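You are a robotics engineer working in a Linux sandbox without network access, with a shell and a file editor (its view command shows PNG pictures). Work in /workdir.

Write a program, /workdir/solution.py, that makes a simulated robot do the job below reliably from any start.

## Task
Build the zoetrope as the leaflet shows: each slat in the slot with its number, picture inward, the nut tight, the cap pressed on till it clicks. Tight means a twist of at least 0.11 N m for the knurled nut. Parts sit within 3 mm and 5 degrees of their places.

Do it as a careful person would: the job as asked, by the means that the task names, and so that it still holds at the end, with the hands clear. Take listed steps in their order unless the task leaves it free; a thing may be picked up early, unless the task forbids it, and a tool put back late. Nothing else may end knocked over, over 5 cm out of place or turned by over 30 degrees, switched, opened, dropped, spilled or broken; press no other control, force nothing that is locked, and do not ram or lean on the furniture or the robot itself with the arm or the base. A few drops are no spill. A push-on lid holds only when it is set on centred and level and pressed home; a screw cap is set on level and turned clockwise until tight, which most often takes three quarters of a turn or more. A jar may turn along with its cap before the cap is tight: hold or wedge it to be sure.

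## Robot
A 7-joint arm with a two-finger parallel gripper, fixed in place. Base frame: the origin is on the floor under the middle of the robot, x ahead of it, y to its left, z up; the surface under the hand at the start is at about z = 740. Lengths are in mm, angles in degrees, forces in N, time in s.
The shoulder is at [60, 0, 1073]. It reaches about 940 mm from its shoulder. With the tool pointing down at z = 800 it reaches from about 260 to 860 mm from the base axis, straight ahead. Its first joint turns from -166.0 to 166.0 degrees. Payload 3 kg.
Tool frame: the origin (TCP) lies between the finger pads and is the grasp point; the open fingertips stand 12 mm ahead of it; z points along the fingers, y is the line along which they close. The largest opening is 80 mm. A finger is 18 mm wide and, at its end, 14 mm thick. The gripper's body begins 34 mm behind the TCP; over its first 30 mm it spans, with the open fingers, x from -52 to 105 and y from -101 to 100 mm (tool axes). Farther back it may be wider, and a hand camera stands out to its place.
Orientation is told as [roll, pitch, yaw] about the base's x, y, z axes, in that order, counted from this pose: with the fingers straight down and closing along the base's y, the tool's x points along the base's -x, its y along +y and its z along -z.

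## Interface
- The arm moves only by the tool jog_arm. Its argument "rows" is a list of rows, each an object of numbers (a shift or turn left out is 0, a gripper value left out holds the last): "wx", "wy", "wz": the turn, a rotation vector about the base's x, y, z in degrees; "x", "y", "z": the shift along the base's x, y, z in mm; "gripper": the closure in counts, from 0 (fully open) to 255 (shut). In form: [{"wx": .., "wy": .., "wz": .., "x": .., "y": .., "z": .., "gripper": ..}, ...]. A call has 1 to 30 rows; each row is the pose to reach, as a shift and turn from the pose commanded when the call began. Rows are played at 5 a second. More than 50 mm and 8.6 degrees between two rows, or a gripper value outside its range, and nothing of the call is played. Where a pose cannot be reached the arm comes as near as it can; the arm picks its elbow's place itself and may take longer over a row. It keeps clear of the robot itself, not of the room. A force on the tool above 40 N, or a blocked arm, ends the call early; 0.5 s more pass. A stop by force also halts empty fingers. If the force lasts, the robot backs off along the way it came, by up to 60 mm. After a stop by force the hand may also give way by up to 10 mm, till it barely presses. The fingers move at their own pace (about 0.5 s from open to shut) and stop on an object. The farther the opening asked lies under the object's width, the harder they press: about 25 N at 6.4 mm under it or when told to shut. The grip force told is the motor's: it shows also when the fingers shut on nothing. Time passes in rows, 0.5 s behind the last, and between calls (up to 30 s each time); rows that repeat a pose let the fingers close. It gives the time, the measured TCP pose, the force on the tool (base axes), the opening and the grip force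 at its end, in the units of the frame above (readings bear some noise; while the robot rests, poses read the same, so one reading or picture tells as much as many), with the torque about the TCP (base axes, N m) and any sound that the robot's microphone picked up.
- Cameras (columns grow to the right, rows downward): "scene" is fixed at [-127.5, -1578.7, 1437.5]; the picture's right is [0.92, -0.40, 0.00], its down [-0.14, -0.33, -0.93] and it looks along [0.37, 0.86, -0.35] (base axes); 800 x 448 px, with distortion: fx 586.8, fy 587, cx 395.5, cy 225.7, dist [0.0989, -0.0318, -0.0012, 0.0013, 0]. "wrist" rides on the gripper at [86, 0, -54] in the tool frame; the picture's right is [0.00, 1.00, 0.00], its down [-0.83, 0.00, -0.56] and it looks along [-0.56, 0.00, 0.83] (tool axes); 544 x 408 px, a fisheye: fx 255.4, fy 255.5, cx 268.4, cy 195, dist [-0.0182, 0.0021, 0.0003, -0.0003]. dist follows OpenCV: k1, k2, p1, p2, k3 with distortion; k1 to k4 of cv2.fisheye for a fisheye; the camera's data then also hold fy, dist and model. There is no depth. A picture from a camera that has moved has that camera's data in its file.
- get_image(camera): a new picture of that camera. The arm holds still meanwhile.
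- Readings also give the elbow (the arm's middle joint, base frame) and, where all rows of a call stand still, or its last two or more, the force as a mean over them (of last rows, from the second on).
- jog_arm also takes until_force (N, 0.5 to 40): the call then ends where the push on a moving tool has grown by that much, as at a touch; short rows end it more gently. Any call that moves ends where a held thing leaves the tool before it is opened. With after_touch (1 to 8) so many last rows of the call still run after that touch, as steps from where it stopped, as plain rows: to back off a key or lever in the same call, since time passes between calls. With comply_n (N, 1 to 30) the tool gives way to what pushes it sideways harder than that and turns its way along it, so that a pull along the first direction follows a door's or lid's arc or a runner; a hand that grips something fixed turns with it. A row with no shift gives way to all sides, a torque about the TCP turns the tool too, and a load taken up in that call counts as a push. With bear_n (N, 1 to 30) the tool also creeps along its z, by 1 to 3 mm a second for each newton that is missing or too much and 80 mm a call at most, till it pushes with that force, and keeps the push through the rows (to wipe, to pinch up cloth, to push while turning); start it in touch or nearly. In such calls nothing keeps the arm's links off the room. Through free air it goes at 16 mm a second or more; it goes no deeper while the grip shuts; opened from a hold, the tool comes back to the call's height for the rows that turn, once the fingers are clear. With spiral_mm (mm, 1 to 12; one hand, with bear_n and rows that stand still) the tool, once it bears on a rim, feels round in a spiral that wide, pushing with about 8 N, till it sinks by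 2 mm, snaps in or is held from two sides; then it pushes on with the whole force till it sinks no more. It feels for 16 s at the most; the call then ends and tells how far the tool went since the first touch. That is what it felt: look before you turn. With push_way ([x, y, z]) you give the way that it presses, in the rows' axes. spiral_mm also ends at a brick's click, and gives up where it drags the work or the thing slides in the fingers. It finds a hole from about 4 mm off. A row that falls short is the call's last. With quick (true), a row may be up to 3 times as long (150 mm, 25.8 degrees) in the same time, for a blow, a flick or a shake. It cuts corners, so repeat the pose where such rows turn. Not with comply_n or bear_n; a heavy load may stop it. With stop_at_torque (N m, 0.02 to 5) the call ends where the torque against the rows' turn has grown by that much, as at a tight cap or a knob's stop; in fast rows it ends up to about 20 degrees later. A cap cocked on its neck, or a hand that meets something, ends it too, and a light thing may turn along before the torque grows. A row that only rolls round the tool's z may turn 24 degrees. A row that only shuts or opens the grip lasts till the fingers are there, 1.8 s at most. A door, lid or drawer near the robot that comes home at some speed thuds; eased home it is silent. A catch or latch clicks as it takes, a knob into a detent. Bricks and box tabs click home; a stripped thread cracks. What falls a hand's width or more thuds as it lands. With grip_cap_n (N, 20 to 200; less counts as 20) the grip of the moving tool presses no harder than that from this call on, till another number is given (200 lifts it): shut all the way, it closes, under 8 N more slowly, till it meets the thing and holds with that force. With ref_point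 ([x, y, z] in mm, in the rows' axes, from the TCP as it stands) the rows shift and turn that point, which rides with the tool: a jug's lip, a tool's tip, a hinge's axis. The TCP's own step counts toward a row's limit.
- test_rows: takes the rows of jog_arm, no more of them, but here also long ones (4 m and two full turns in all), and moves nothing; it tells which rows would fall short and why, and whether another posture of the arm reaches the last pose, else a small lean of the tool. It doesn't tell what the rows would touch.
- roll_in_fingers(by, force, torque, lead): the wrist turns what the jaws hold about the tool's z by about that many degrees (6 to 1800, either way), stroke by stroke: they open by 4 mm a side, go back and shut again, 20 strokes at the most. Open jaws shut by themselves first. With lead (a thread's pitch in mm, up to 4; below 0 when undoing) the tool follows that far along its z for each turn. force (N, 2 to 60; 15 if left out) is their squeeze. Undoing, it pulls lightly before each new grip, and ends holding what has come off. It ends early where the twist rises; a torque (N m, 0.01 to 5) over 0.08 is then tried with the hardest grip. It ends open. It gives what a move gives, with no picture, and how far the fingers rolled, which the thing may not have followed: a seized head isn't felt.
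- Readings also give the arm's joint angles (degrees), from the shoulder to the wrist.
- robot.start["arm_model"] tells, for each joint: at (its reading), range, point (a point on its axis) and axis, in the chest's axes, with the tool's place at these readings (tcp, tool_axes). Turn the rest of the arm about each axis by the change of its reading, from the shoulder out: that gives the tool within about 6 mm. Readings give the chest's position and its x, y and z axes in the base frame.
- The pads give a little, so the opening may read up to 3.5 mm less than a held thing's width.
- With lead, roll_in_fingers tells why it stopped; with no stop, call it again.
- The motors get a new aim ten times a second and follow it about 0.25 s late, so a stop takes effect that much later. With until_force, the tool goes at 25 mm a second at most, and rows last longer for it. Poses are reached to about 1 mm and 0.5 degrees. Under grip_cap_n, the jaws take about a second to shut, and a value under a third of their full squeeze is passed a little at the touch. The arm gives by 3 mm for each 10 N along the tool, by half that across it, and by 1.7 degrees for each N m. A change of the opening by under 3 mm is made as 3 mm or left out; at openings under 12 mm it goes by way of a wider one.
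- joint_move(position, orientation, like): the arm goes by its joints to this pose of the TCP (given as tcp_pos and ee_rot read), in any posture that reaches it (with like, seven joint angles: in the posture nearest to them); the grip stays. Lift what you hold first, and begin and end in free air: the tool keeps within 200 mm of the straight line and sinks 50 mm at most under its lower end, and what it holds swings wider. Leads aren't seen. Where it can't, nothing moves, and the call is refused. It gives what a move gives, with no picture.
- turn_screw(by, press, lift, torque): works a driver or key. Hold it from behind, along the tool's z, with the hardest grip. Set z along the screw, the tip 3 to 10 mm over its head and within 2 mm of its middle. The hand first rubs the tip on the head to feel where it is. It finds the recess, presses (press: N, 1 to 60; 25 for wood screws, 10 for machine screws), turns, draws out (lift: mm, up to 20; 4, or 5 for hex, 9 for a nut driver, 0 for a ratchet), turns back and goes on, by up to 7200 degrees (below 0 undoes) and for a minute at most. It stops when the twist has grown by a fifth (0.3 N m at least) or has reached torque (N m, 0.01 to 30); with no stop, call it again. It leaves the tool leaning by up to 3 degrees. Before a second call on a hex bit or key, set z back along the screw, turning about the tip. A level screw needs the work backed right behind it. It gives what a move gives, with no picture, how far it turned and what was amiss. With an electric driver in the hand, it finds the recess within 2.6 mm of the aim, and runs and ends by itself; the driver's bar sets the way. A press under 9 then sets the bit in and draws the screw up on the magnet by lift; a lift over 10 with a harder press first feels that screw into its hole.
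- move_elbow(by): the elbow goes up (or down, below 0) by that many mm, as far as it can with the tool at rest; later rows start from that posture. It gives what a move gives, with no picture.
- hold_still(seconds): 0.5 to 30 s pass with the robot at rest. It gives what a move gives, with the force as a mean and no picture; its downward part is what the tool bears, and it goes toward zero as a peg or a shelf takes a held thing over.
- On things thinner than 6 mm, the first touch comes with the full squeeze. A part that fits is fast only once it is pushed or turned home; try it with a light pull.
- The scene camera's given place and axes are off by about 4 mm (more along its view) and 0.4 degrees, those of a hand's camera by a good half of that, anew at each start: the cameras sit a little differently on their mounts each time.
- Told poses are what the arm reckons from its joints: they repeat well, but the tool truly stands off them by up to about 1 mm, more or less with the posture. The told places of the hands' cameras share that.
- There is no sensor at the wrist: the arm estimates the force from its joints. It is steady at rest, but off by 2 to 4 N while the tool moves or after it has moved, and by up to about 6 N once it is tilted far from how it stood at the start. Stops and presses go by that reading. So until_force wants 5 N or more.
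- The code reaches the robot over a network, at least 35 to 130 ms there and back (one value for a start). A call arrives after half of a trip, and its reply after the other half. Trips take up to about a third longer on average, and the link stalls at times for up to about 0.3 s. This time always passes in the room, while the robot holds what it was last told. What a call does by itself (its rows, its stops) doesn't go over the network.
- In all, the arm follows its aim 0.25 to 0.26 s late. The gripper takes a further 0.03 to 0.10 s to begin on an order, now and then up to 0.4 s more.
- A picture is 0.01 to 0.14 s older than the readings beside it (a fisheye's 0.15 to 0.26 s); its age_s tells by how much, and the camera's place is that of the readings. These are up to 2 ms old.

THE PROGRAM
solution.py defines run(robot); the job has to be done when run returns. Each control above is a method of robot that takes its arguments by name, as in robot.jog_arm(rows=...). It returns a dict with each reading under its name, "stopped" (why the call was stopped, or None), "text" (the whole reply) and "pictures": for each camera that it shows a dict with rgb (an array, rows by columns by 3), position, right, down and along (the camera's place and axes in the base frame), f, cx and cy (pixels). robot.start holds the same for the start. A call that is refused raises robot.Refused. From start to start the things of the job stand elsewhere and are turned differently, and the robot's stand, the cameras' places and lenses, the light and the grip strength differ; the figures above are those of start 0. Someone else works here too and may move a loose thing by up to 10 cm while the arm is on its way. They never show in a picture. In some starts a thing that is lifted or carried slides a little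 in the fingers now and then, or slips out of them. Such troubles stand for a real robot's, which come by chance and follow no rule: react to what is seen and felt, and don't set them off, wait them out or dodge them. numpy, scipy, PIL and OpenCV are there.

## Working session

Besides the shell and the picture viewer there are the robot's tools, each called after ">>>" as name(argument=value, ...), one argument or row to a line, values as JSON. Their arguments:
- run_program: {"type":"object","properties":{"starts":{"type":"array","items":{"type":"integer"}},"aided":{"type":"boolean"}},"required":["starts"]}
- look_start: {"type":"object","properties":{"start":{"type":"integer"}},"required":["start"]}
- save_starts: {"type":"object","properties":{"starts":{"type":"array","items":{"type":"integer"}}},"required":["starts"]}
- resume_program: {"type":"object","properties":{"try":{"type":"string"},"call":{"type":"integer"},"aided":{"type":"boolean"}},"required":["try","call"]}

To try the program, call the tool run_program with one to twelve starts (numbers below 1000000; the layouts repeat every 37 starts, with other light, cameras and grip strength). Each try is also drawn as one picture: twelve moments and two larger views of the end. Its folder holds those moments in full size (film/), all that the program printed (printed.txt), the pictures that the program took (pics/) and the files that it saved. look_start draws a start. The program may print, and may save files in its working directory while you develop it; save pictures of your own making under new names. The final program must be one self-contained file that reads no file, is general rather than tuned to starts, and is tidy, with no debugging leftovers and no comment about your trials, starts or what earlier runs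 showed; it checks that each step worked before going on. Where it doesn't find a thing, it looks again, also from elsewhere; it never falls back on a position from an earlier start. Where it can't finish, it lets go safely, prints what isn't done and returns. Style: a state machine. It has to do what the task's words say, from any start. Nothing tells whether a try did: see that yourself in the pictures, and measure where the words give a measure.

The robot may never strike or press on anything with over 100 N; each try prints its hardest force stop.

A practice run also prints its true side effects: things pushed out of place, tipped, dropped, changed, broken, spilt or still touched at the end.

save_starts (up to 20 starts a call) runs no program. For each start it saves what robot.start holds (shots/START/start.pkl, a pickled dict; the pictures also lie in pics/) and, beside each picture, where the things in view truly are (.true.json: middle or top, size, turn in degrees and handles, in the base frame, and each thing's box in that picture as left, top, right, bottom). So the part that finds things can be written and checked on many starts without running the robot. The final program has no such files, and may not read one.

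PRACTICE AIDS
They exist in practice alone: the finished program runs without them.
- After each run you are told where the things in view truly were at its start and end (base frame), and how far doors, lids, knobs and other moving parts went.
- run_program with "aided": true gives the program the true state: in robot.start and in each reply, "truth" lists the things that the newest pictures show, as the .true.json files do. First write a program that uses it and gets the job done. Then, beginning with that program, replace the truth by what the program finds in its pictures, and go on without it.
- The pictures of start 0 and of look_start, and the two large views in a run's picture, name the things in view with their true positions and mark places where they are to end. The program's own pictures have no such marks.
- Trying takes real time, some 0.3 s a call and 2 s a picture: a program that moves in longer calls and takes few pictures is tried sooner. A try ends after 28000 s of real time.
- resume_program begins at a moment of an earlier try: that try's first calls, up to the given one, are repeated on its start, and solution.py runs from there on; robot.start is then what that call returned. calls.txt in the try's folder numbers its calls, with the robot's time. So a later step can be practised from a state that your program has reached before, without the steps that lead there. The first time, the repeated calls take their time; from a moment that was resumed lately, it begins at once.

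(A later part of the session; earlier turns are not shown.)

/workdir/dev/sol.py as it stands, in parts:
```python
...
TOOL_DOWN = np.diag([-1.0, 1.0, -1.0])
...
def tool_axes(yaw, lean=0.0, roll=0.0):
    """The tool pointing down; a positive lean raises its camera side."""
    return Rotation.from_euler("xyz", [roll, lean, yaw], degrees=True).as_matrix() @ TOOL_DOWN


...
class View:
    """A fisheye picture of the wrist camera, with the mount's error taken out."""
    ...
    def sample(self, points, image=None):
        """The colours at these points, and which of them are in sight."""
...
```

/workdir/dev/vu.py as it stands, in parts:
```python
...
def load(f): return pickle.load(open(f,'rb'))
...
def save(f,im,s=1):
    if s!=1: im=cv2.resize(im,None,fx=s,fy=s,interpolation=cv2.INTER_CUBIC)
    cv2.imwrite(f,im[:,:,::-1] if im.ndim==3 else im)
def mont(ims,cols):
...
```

View /workdir/tmp/a.png

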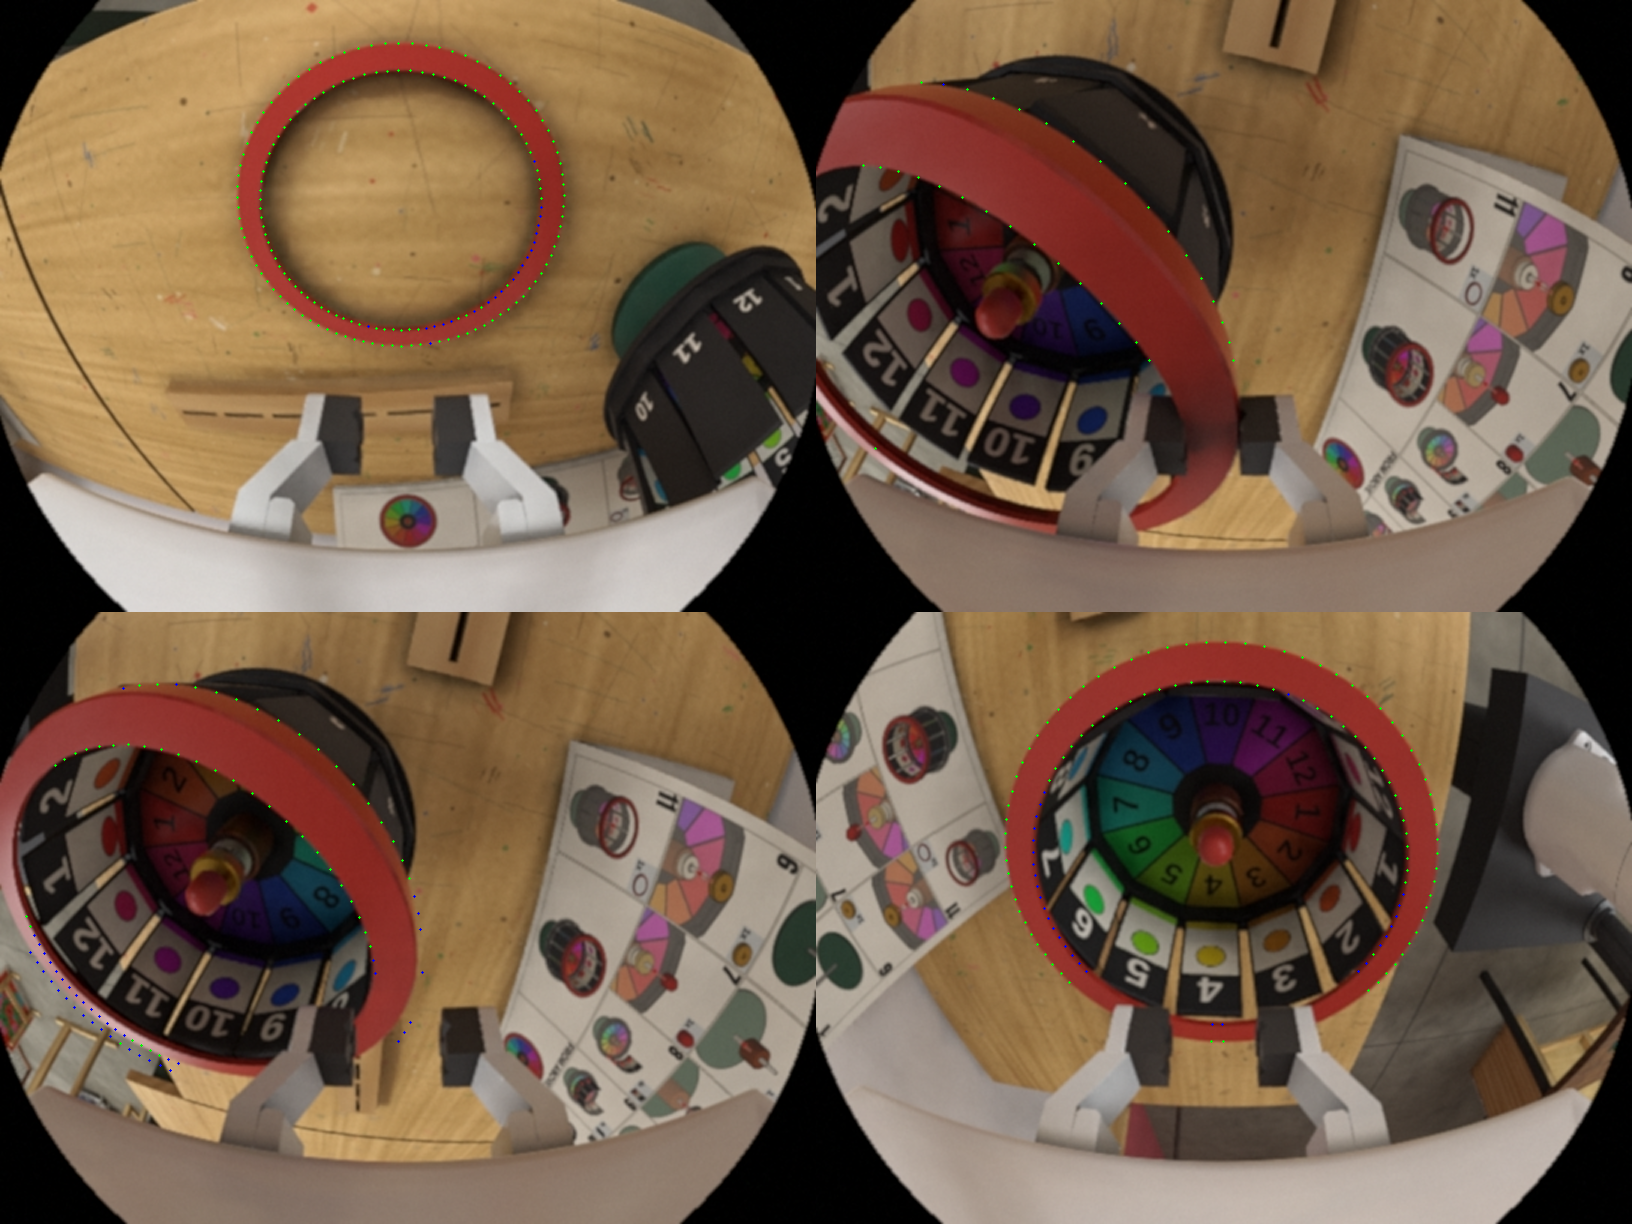

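```bash
cd /workdir && cat > dev/t2.py <<'EOF'
import sys; sys.path.insert(0,'/workdir/dev')
from sol import *
from vu import load, save, mont, plane
def V(f):
    d = load(f); return View(d['pic'], d['mount'], d['gap']) if 'mount' in d else View(d['pic'], np.load('/workdir/tmp/m0b.npy'))
ims = []
for f in ['025_start0/h2', '025_start0/h3', '030_start0/h4', '005_start0/hoop1']:
    v = V('/workdir/runs/%s.pkl' % f)
    im = v.picture['rgb']
    if 'hoop1' in f: ims.append(cv2.resize(im, None, fx=1.7, fy=1.7, interpolation=cv2.INTER_CUBIC)); print(v.origin)
    else: ims.append(cv2.resize(im[190:360, 0:230], None, fx=4, fy=4, interpolation=cv2.INTER_CUBIC))
save('/workdir/tmp/a.png', mont(ims, 2))
EOF
python3 dev/t2.py
```

```text
[ 392.37781554 -224.7880211   845.47690436]
```

View /workdir/tmp/a.png

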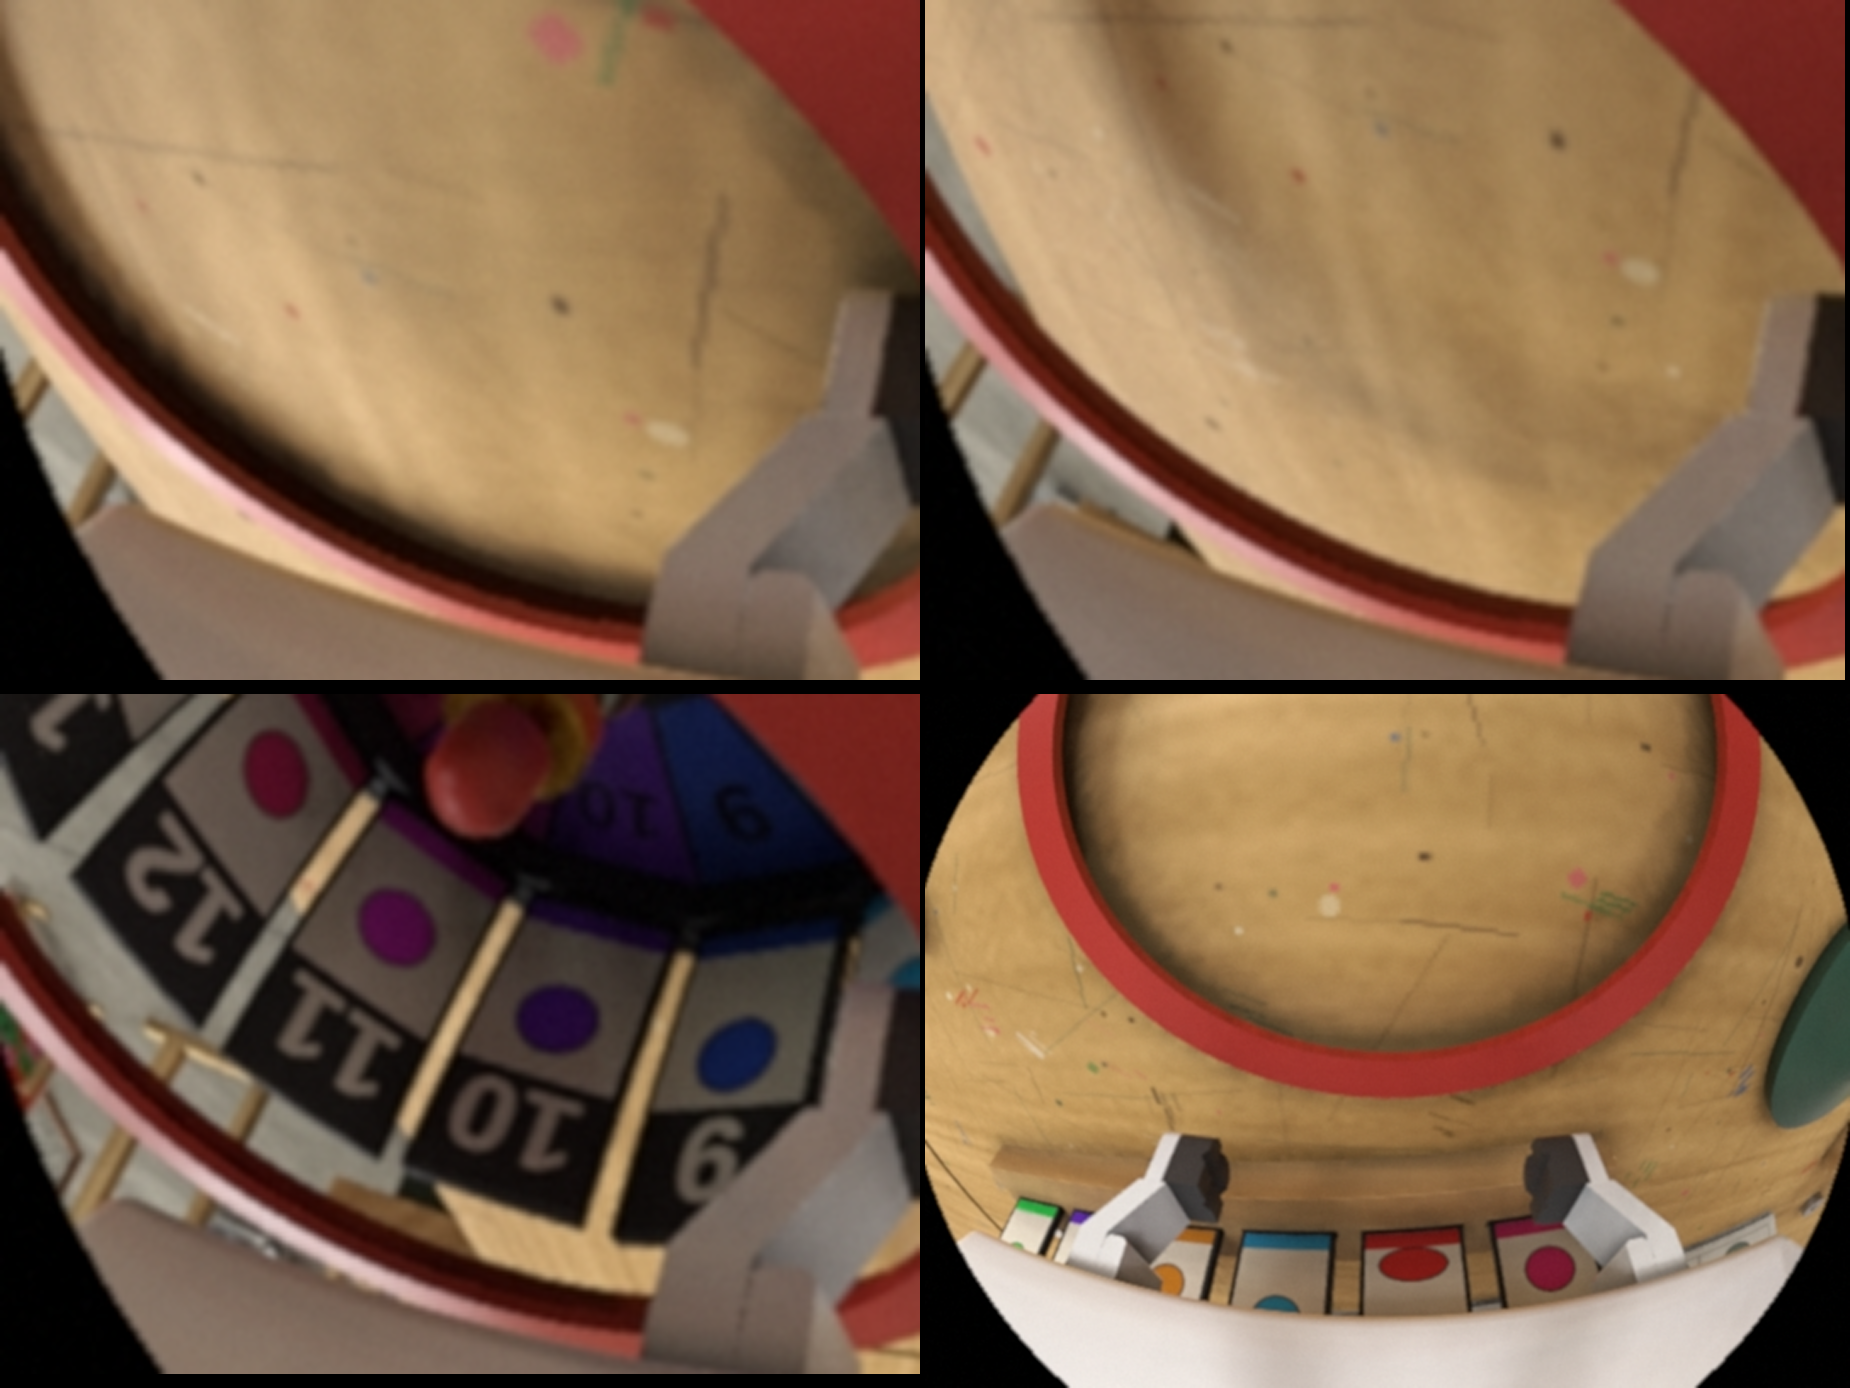

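```bash
cd /workdir && cat > dev/t2.py <<'EOF'
import sys; sys.path.insert(0,'/workdir/dev')
from sol import *
from vu import load, save, mont, plane
np.set_printoptions(precision=1, suppress=True, linewidth=170)
ims = []
for f in ['005_start0/hoop1', '030_start0/all', '025_start0/h3']:
    d = load('/workdir/runs/%s.pkl' % f)
    v = View(d['pic'], np.load('/workdir/tmp/m0b.npy'), d['gap'])
    print(d['gap'], (v.origin - d['p']) @ d['R'])
    y, z = np.meshgrid(np.arange(-110, 110, 0.125), np.arange(20, -45, -0.125))
    P = d['p'] + np.stack([9 + 0 * y, y, z], -1) @ d['R'].T
    im = v.sample(P)[0].astype(np.uint8)
    for zz in range(-40, 21, 10): im[int((20 - zz) * 8), ::4] = (255, 0, 0)
    for yy in range(-100, 101, 10): im[::4, int((110 + yy) * 8)] = (255, 0, 0) if yy else (0, 0, 255)
    ims.append(im)
save('/workdir/tmp/a.png', mont(ims, 1))
EOF
python3 dev/t2.py
```

```text
80.1 [ 87.8   2.6 -55.1]
7.8 [ 87.3   3.2 -55.3]
14.8 [ 87.6   1.6 -55.6]
```

View /workdir/tmp/a.png

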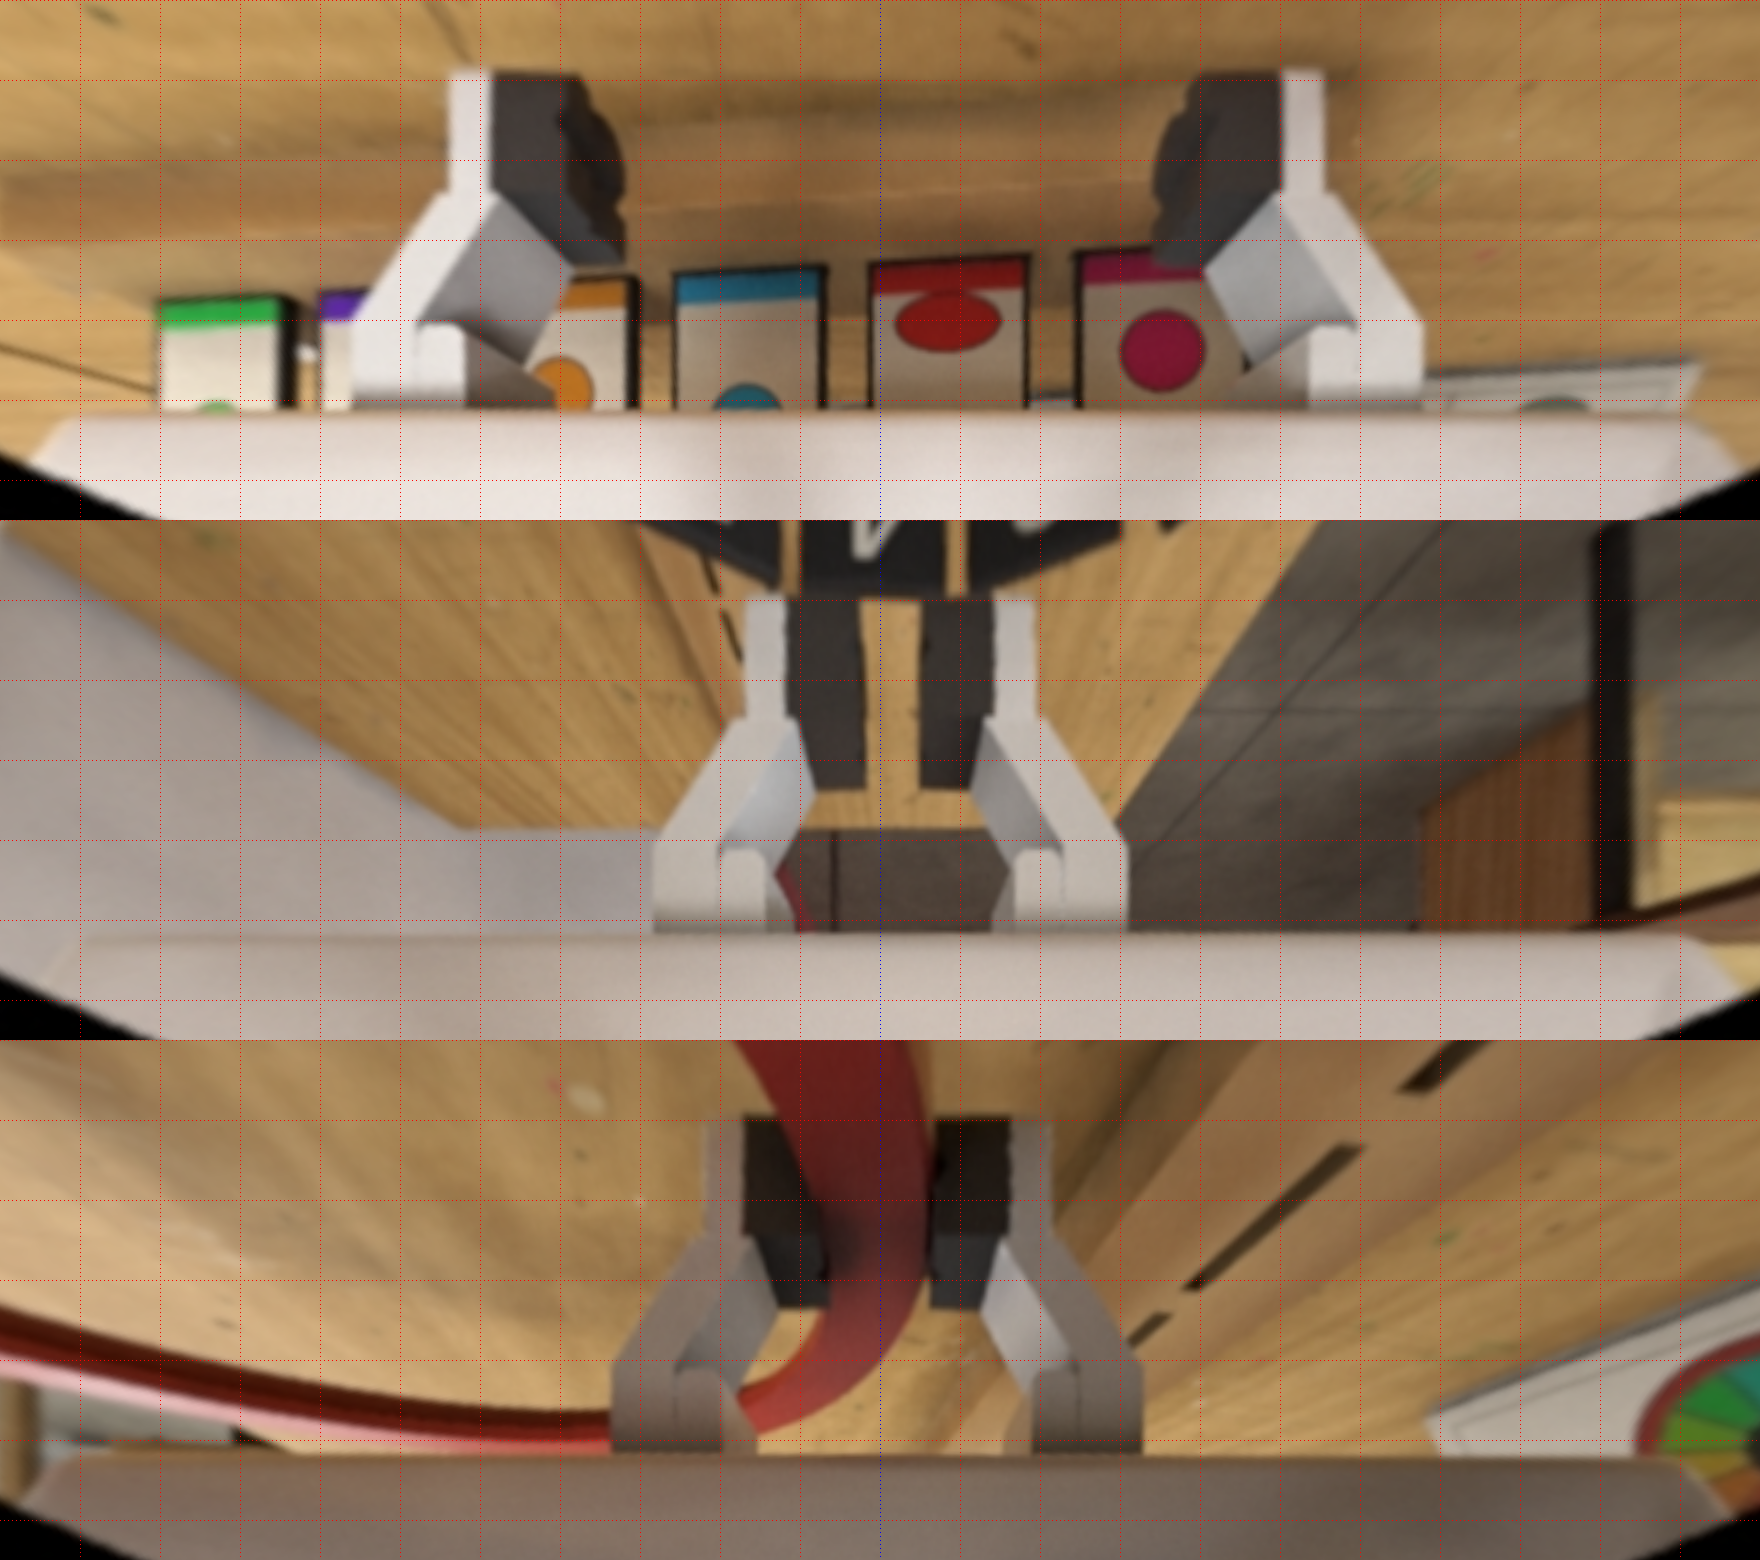

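```bash
cd /workdir && cat > dev/t2.py <<'EOF'
import sys; sys.path.insert(0,'/workdir/dev')
from sol import *
from vu import load, save, mont, plane
import glob
np.set_printoptions(precision=2, suppress=True, linewidth=170)
for s in range(0, 37, 3):
    d = load('/workdir/shots/%d/start.pkl' % s); p = d['pictures']['wrist']
    r, l, y = d['ee_rot']; R = tool_axes(y, l, r)
    print(s, d['tcp_pos'], d['ee_rot'], (p['position'] - np.array(d['tcp_pos'])) @ R, np.array(p['along']) @ R, np.array(p['right']) @ R, p['rgb'].shape, p['f'], p['cx'], p['cy'])
print(p.keys(), p['position'], p['along'])
s, c = np.sin(np.radians(34)), np.cos(np.radians(34))
M = np.array([[0, 1, 0], [-c, 0, -s], [-s, 0, c]]).T
for n in ['all0', 'all', 'h7', 'h4', 'j1', 'j3', 'j5', 'h5', 'h6', 'c1', 'c2']:
    d = load('/workdir/runs/030_start0/%s.pkl' % n); p = d['pic']
    R = np.stack([p['right'], p['down'], p['along']], 1) @ M.T
    print(n, d['p'], p['position'] - R @ [86, 0, -54], Rotation.from_matrix(d['R'] @ TOOL_DOWN).as_euler('xyz', degrees=True), Rotation.from_matrix(R @ TOOL_DOWN).as_euler('xyz', degrees=True))
EOF
python3 dev/t2.py
```

```text
0 [412.7, 255.3, 1056.0] [0.0, 0.0, 0.0] [ 86.2   0.1 -54. ] [-0.56  0.    0.83] [ 0.  1. -0.] (408, 544, 3) 255.4 268.4 195.0
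3 [388.4, 403.1, 982.5] [0.0, 0.0, 0.0] [ 86.1  -0.5 -53.9] [-0.56  0.    0.83] [ 0.  1. -0.] (408, 544, 3) 255.4 268.4 195.0
6 [199.2, 340.7, 1010.3] [0.0, 0.0, 0.0] [ 86.1   0.4 -54.1] [-0.56 -0.    0.83] [0. 1. 0.] (408, 544, 3) 255.4 268.4 195.0
9 [244.2, 333.1, 1023.7] [0.0, 0.0, 0.0] [ 86.1   0.7 -54.1] [-0.57  0.    0.83] [ 0.  1. -0.] (408, 544, 3) 255.4 268.4 195.0
12 [422.5, -48.7, 1004.8] [0.1, 0.1, 0.0] [ 86.29   0.19 -53.85] [-0.56  0.    0.83] [0. 1. 0.] (408, 544, 3) 255.4 268.4 195.0
15 [545.4, -40.1, 1000.0] [0.1, 0.1, 0.0] [ 85.89  -0.41 -54.05] [-0.56 -0.    0.83] [0. 1. 0.] (408, 544, 3) 255.4 268.4 195.0
18 [393.9, 283.3, 1055.7] [0.0, 0.0, 0.1] [ 85.5    0.95 -53.8 ] [-0.56  0.    0.83] [ 0.  1. -0.] (408, 544, 3) 255.4 268.4 195.0
21 [194.0, -321.5, 1044.8] [0.0, 0.2, 0.2] [ 85.59   0.5  -54.  ] [-0.56 -0.    0.83] [-0.  1. -0.] (408, 544, 3) 255.4 268.4 195.0
24 [536.6, -17.1, 1005.6] [0.0, -0.1, 0.0] [ 86.01  -0.6  -53.55] [-0.56 -0.    0.83] [0. 1. 0.] (408, 544, 3) 255.4 268.4 195.0
27 [392.9, 104.2, 1057.9] [0.0, 0.0, 0.0] [ 86.   -0.4 -54. ] [-0.56  0.    0.83] [-0.  1. -0.] (408, 544, 3) 255.4 268.4 195.0
30 [427.5, 153.2, 1014.7] [0.0, 0.0, 0.0] [ 86.4   0.7 -53.9] [-0.56  0.    0.83] [ 0.  1. -0.] (408, 544, 3) 255.4 268.4 195.0
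33 [442.1, 141.2, 1019.7] [0.0, 0.0, 0.0] [ 85.3  -0.7 -53.9] [-0.56  0.    0.83] [ 0.  1. -0.] (408, 544, 3) 255.4 268.4 195.0
36 [409.0, -261.2, 1032.9] [0.0, 0.0, 0.0] [ 86.6   0.  -53.7] [-0.56  0.    0.83] [0. 1. 0.] (408, 544, 3) 255.4 268.4 195.0
dict_keys(['position', 'right', 'down', 'along', 'f', 'cx', 'cy', 'fy', 'dist', 'model', 'age_s', 'rgb']) [ 322.4 -261.2 1086.6] [ 0.56  0.   -0.83]
all0 [ 461.4   12.8 1000. ] [ 460.64   13.16 1000.44] [ 0.  -0.2 89.7] [ 0.03 -0.49 89.76]
all [ 461.1   13.6 1000.2] [ 460.12   14.27 1000.18] [ 0.2 -0.1 89.8] [ 0.13 -0.39 89.84]
h7 [ 461.4   12.9 1000. ] [ 460.79   13.57 1000.29] [-0.3 -0.1 90.1] [-0.25 -0.39 90.09]
h4 [551.6  30.8 931.8] [551.17  30.44 931.82] [  0.    0.1 -78.6] [ -0.    -0.08 -78.56]
j1 [551.9  31.2 927.1] [551.15  30.62 927.44] [  0.    0.1 -78.6] [ -0.02  -0.09 -78.56]
j3 [551.9  31.  924.2] [551.58  30.5  924.42] [ -0.1   0.3 -78.6] [ -0.05   0.12 -78.57]
j5 [551.8  30.6 920. ] [551.39  30.14 920.06] [ -0.1   0.3 -78.6] [ -0.04   0.16 -78.57]
h5 [552.1  30.7 919.7] [551.65  30.3  919.72] [ -0.1   0.3 -78.6] [ -0.07   0.12 -78.58]
h6 [551.8  30.7 956.9] [551.27  30.29 957.04] [ -0.1   0.3 -78.6] [ -0.05   0.1  -78.58]
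c1 [373.5  20.4 962.1] [372.78  19.97 962.54] [  0.1  -0.1 -93.9] [  0.07  -0.23 -93.85]
c2 [387.5  62.2 955.2] [386.94  62.71 955.84] [ 0.1  0.1 56.3] [ 0.1  -0.16 56.28]
```

```bash
cd /workdir && cat > dev/t2.py <<'EOF'
import sys; sys.path.insert(0,'/workdir/dev')
from sol import *
from vu import load, save, mont, plane
import glob, os
np.set_printoptions(precision=2, suppress=True, linewidth=170)
def fit(files):
    A, b, E = [], [], []
    for f in files:
        d = load(f); p = d['pic']
        A.append(np.c_[np.eye(3), d['R']]); b.append(p['position'] - d['p'])
        E.append(d['R'].T @ np.stack([p['right'], p['down'], p['along']], 1))
    A, b = np.vstack(A), np.concatenate(b)
    x = np.linalg.lstsq(A, b, rcond=1e-3)[0]
    r = (b - A @ x).reshape(-1, 3)
    return x, r, np.mean(E, 0)
for s in (0, 1, 2, 3, 5, 8, 9):
    x, r, E = fit(sorted(glob.glob('/workdir/data/%d/*.pkl' % s), key=os.path.getmtime))
    d = load('/workdir/shots/%d/start.pkl' % s)
    print(s, x, r.std(0), np.degrees(np.arctan2(-E[0, 2], E[2, 2])).round(2), d['chest position'], d['chest axes'][0])
for run in ('030', '028', '024', '022', '020', '017', '005'):
    x, r, E = fit(sorted(glob.glob('/workdir/runs/%s_start0/*.pkl' % run), key=os.path.getmtime))
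    print(run, x, r.std(0), len(r))
EOF
python3 dev/t2.py; cat runs/030_start0/pics/$(ls runs/030_start0/pics | grep json | grep wrist | grep -v true| tail -1)
```

```text
0 [ -0.67   0.    -0.61  85.63   0.05 -54.5 ] [0.17 0.16 0.16] 34.22 [-0.2, -0.1, 1073.0] [1.0, -0.0002, 0.0]
1 [  0.5    0.56  -0.68  85.65  -0.04 -54.65] [0.16 0.17 0.14] 34.2 [-0.0, 0.0, 1073.0] [1.0, 0.0, 0.0]
2 [  0.21  -0.72  -0.82  85.63   0.02 -54.68] [0.14 0.17 0.17] 34.23 [-0.1, 0.1, 1073.1] [1.0, 0.0, 0.0]
3 [ -0.78  -0.25  -0.42  85.6    0.01 -54.25] [0.12 0.11 0.21] 34.25 [-0.3, 0.2, 1072.9] [1.0, 0.0, 0.0]
5 [ -0.56   0.42  -0.66  85.62  -0.04 -54.52] [0.17 0.16 0.16] 34.21 [0.1, 0.0, 1073.0] [1.0, 0.0, 0.0]
8 [ -0.23  -0.68  -0.64  85.58   0.02 -54.54] [0.14 0.16 0.15] 34.2 [-0.1, -0.1, 1073.0] [1.0, 0.0004, 0.0]
9 [ -0.32   0.51  -0.49  85.55  -0.02 -54.44] [0.13 0.11 0.16] 34.31 [-0.1, 0.2, 1073.0] [1.0, 0.0, 0.0]
030 [ -0.73   0.04  -9.84  85.64   0.02 -63.78] [0.12 0.12 0.17] 37
028 [ -0.66   0.04  21.44  85.67   0.03 -32.5 ] [0.15 0.16 0.18] 37
024 [ -0.63   0.   -12.65  85.63   0.02 -66.6 ] [0.13 0.14 0.17] 34
022 [ -0.65  -0.04  27.05  85.55   0.04 -26.87] [0.14 0.14 0.19] 7
020 [ -0.78  -0.16 -16.84  85.5   -0.07 -70.8 ] [0.12 0.18 0.07] 5
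017 [ -0.58   0.08  43.9   64.77   0.11 -15.26] [0.21 0.16 0.14] 16
005 [ -0.48   0.02  -1.29  85.94   0.03 -55.2 ] [0.18 0.34 0.29] 22
{"position": [460.7, -72.8, 1053.7], "right": [-1.0, -0.0016, -0.0044], "down": [-0.0038, 0.8252, 0.5649], "along": [0.0027, 0.5649, -0.8252], "f": 255.4, "cx": 268.4, "cy": 195.0, "fy": 255.5, "dist": [-0.0182, 0.0021, 0.0003, -0.0003], "model": "fisheye", "age_s": 0.165}
```

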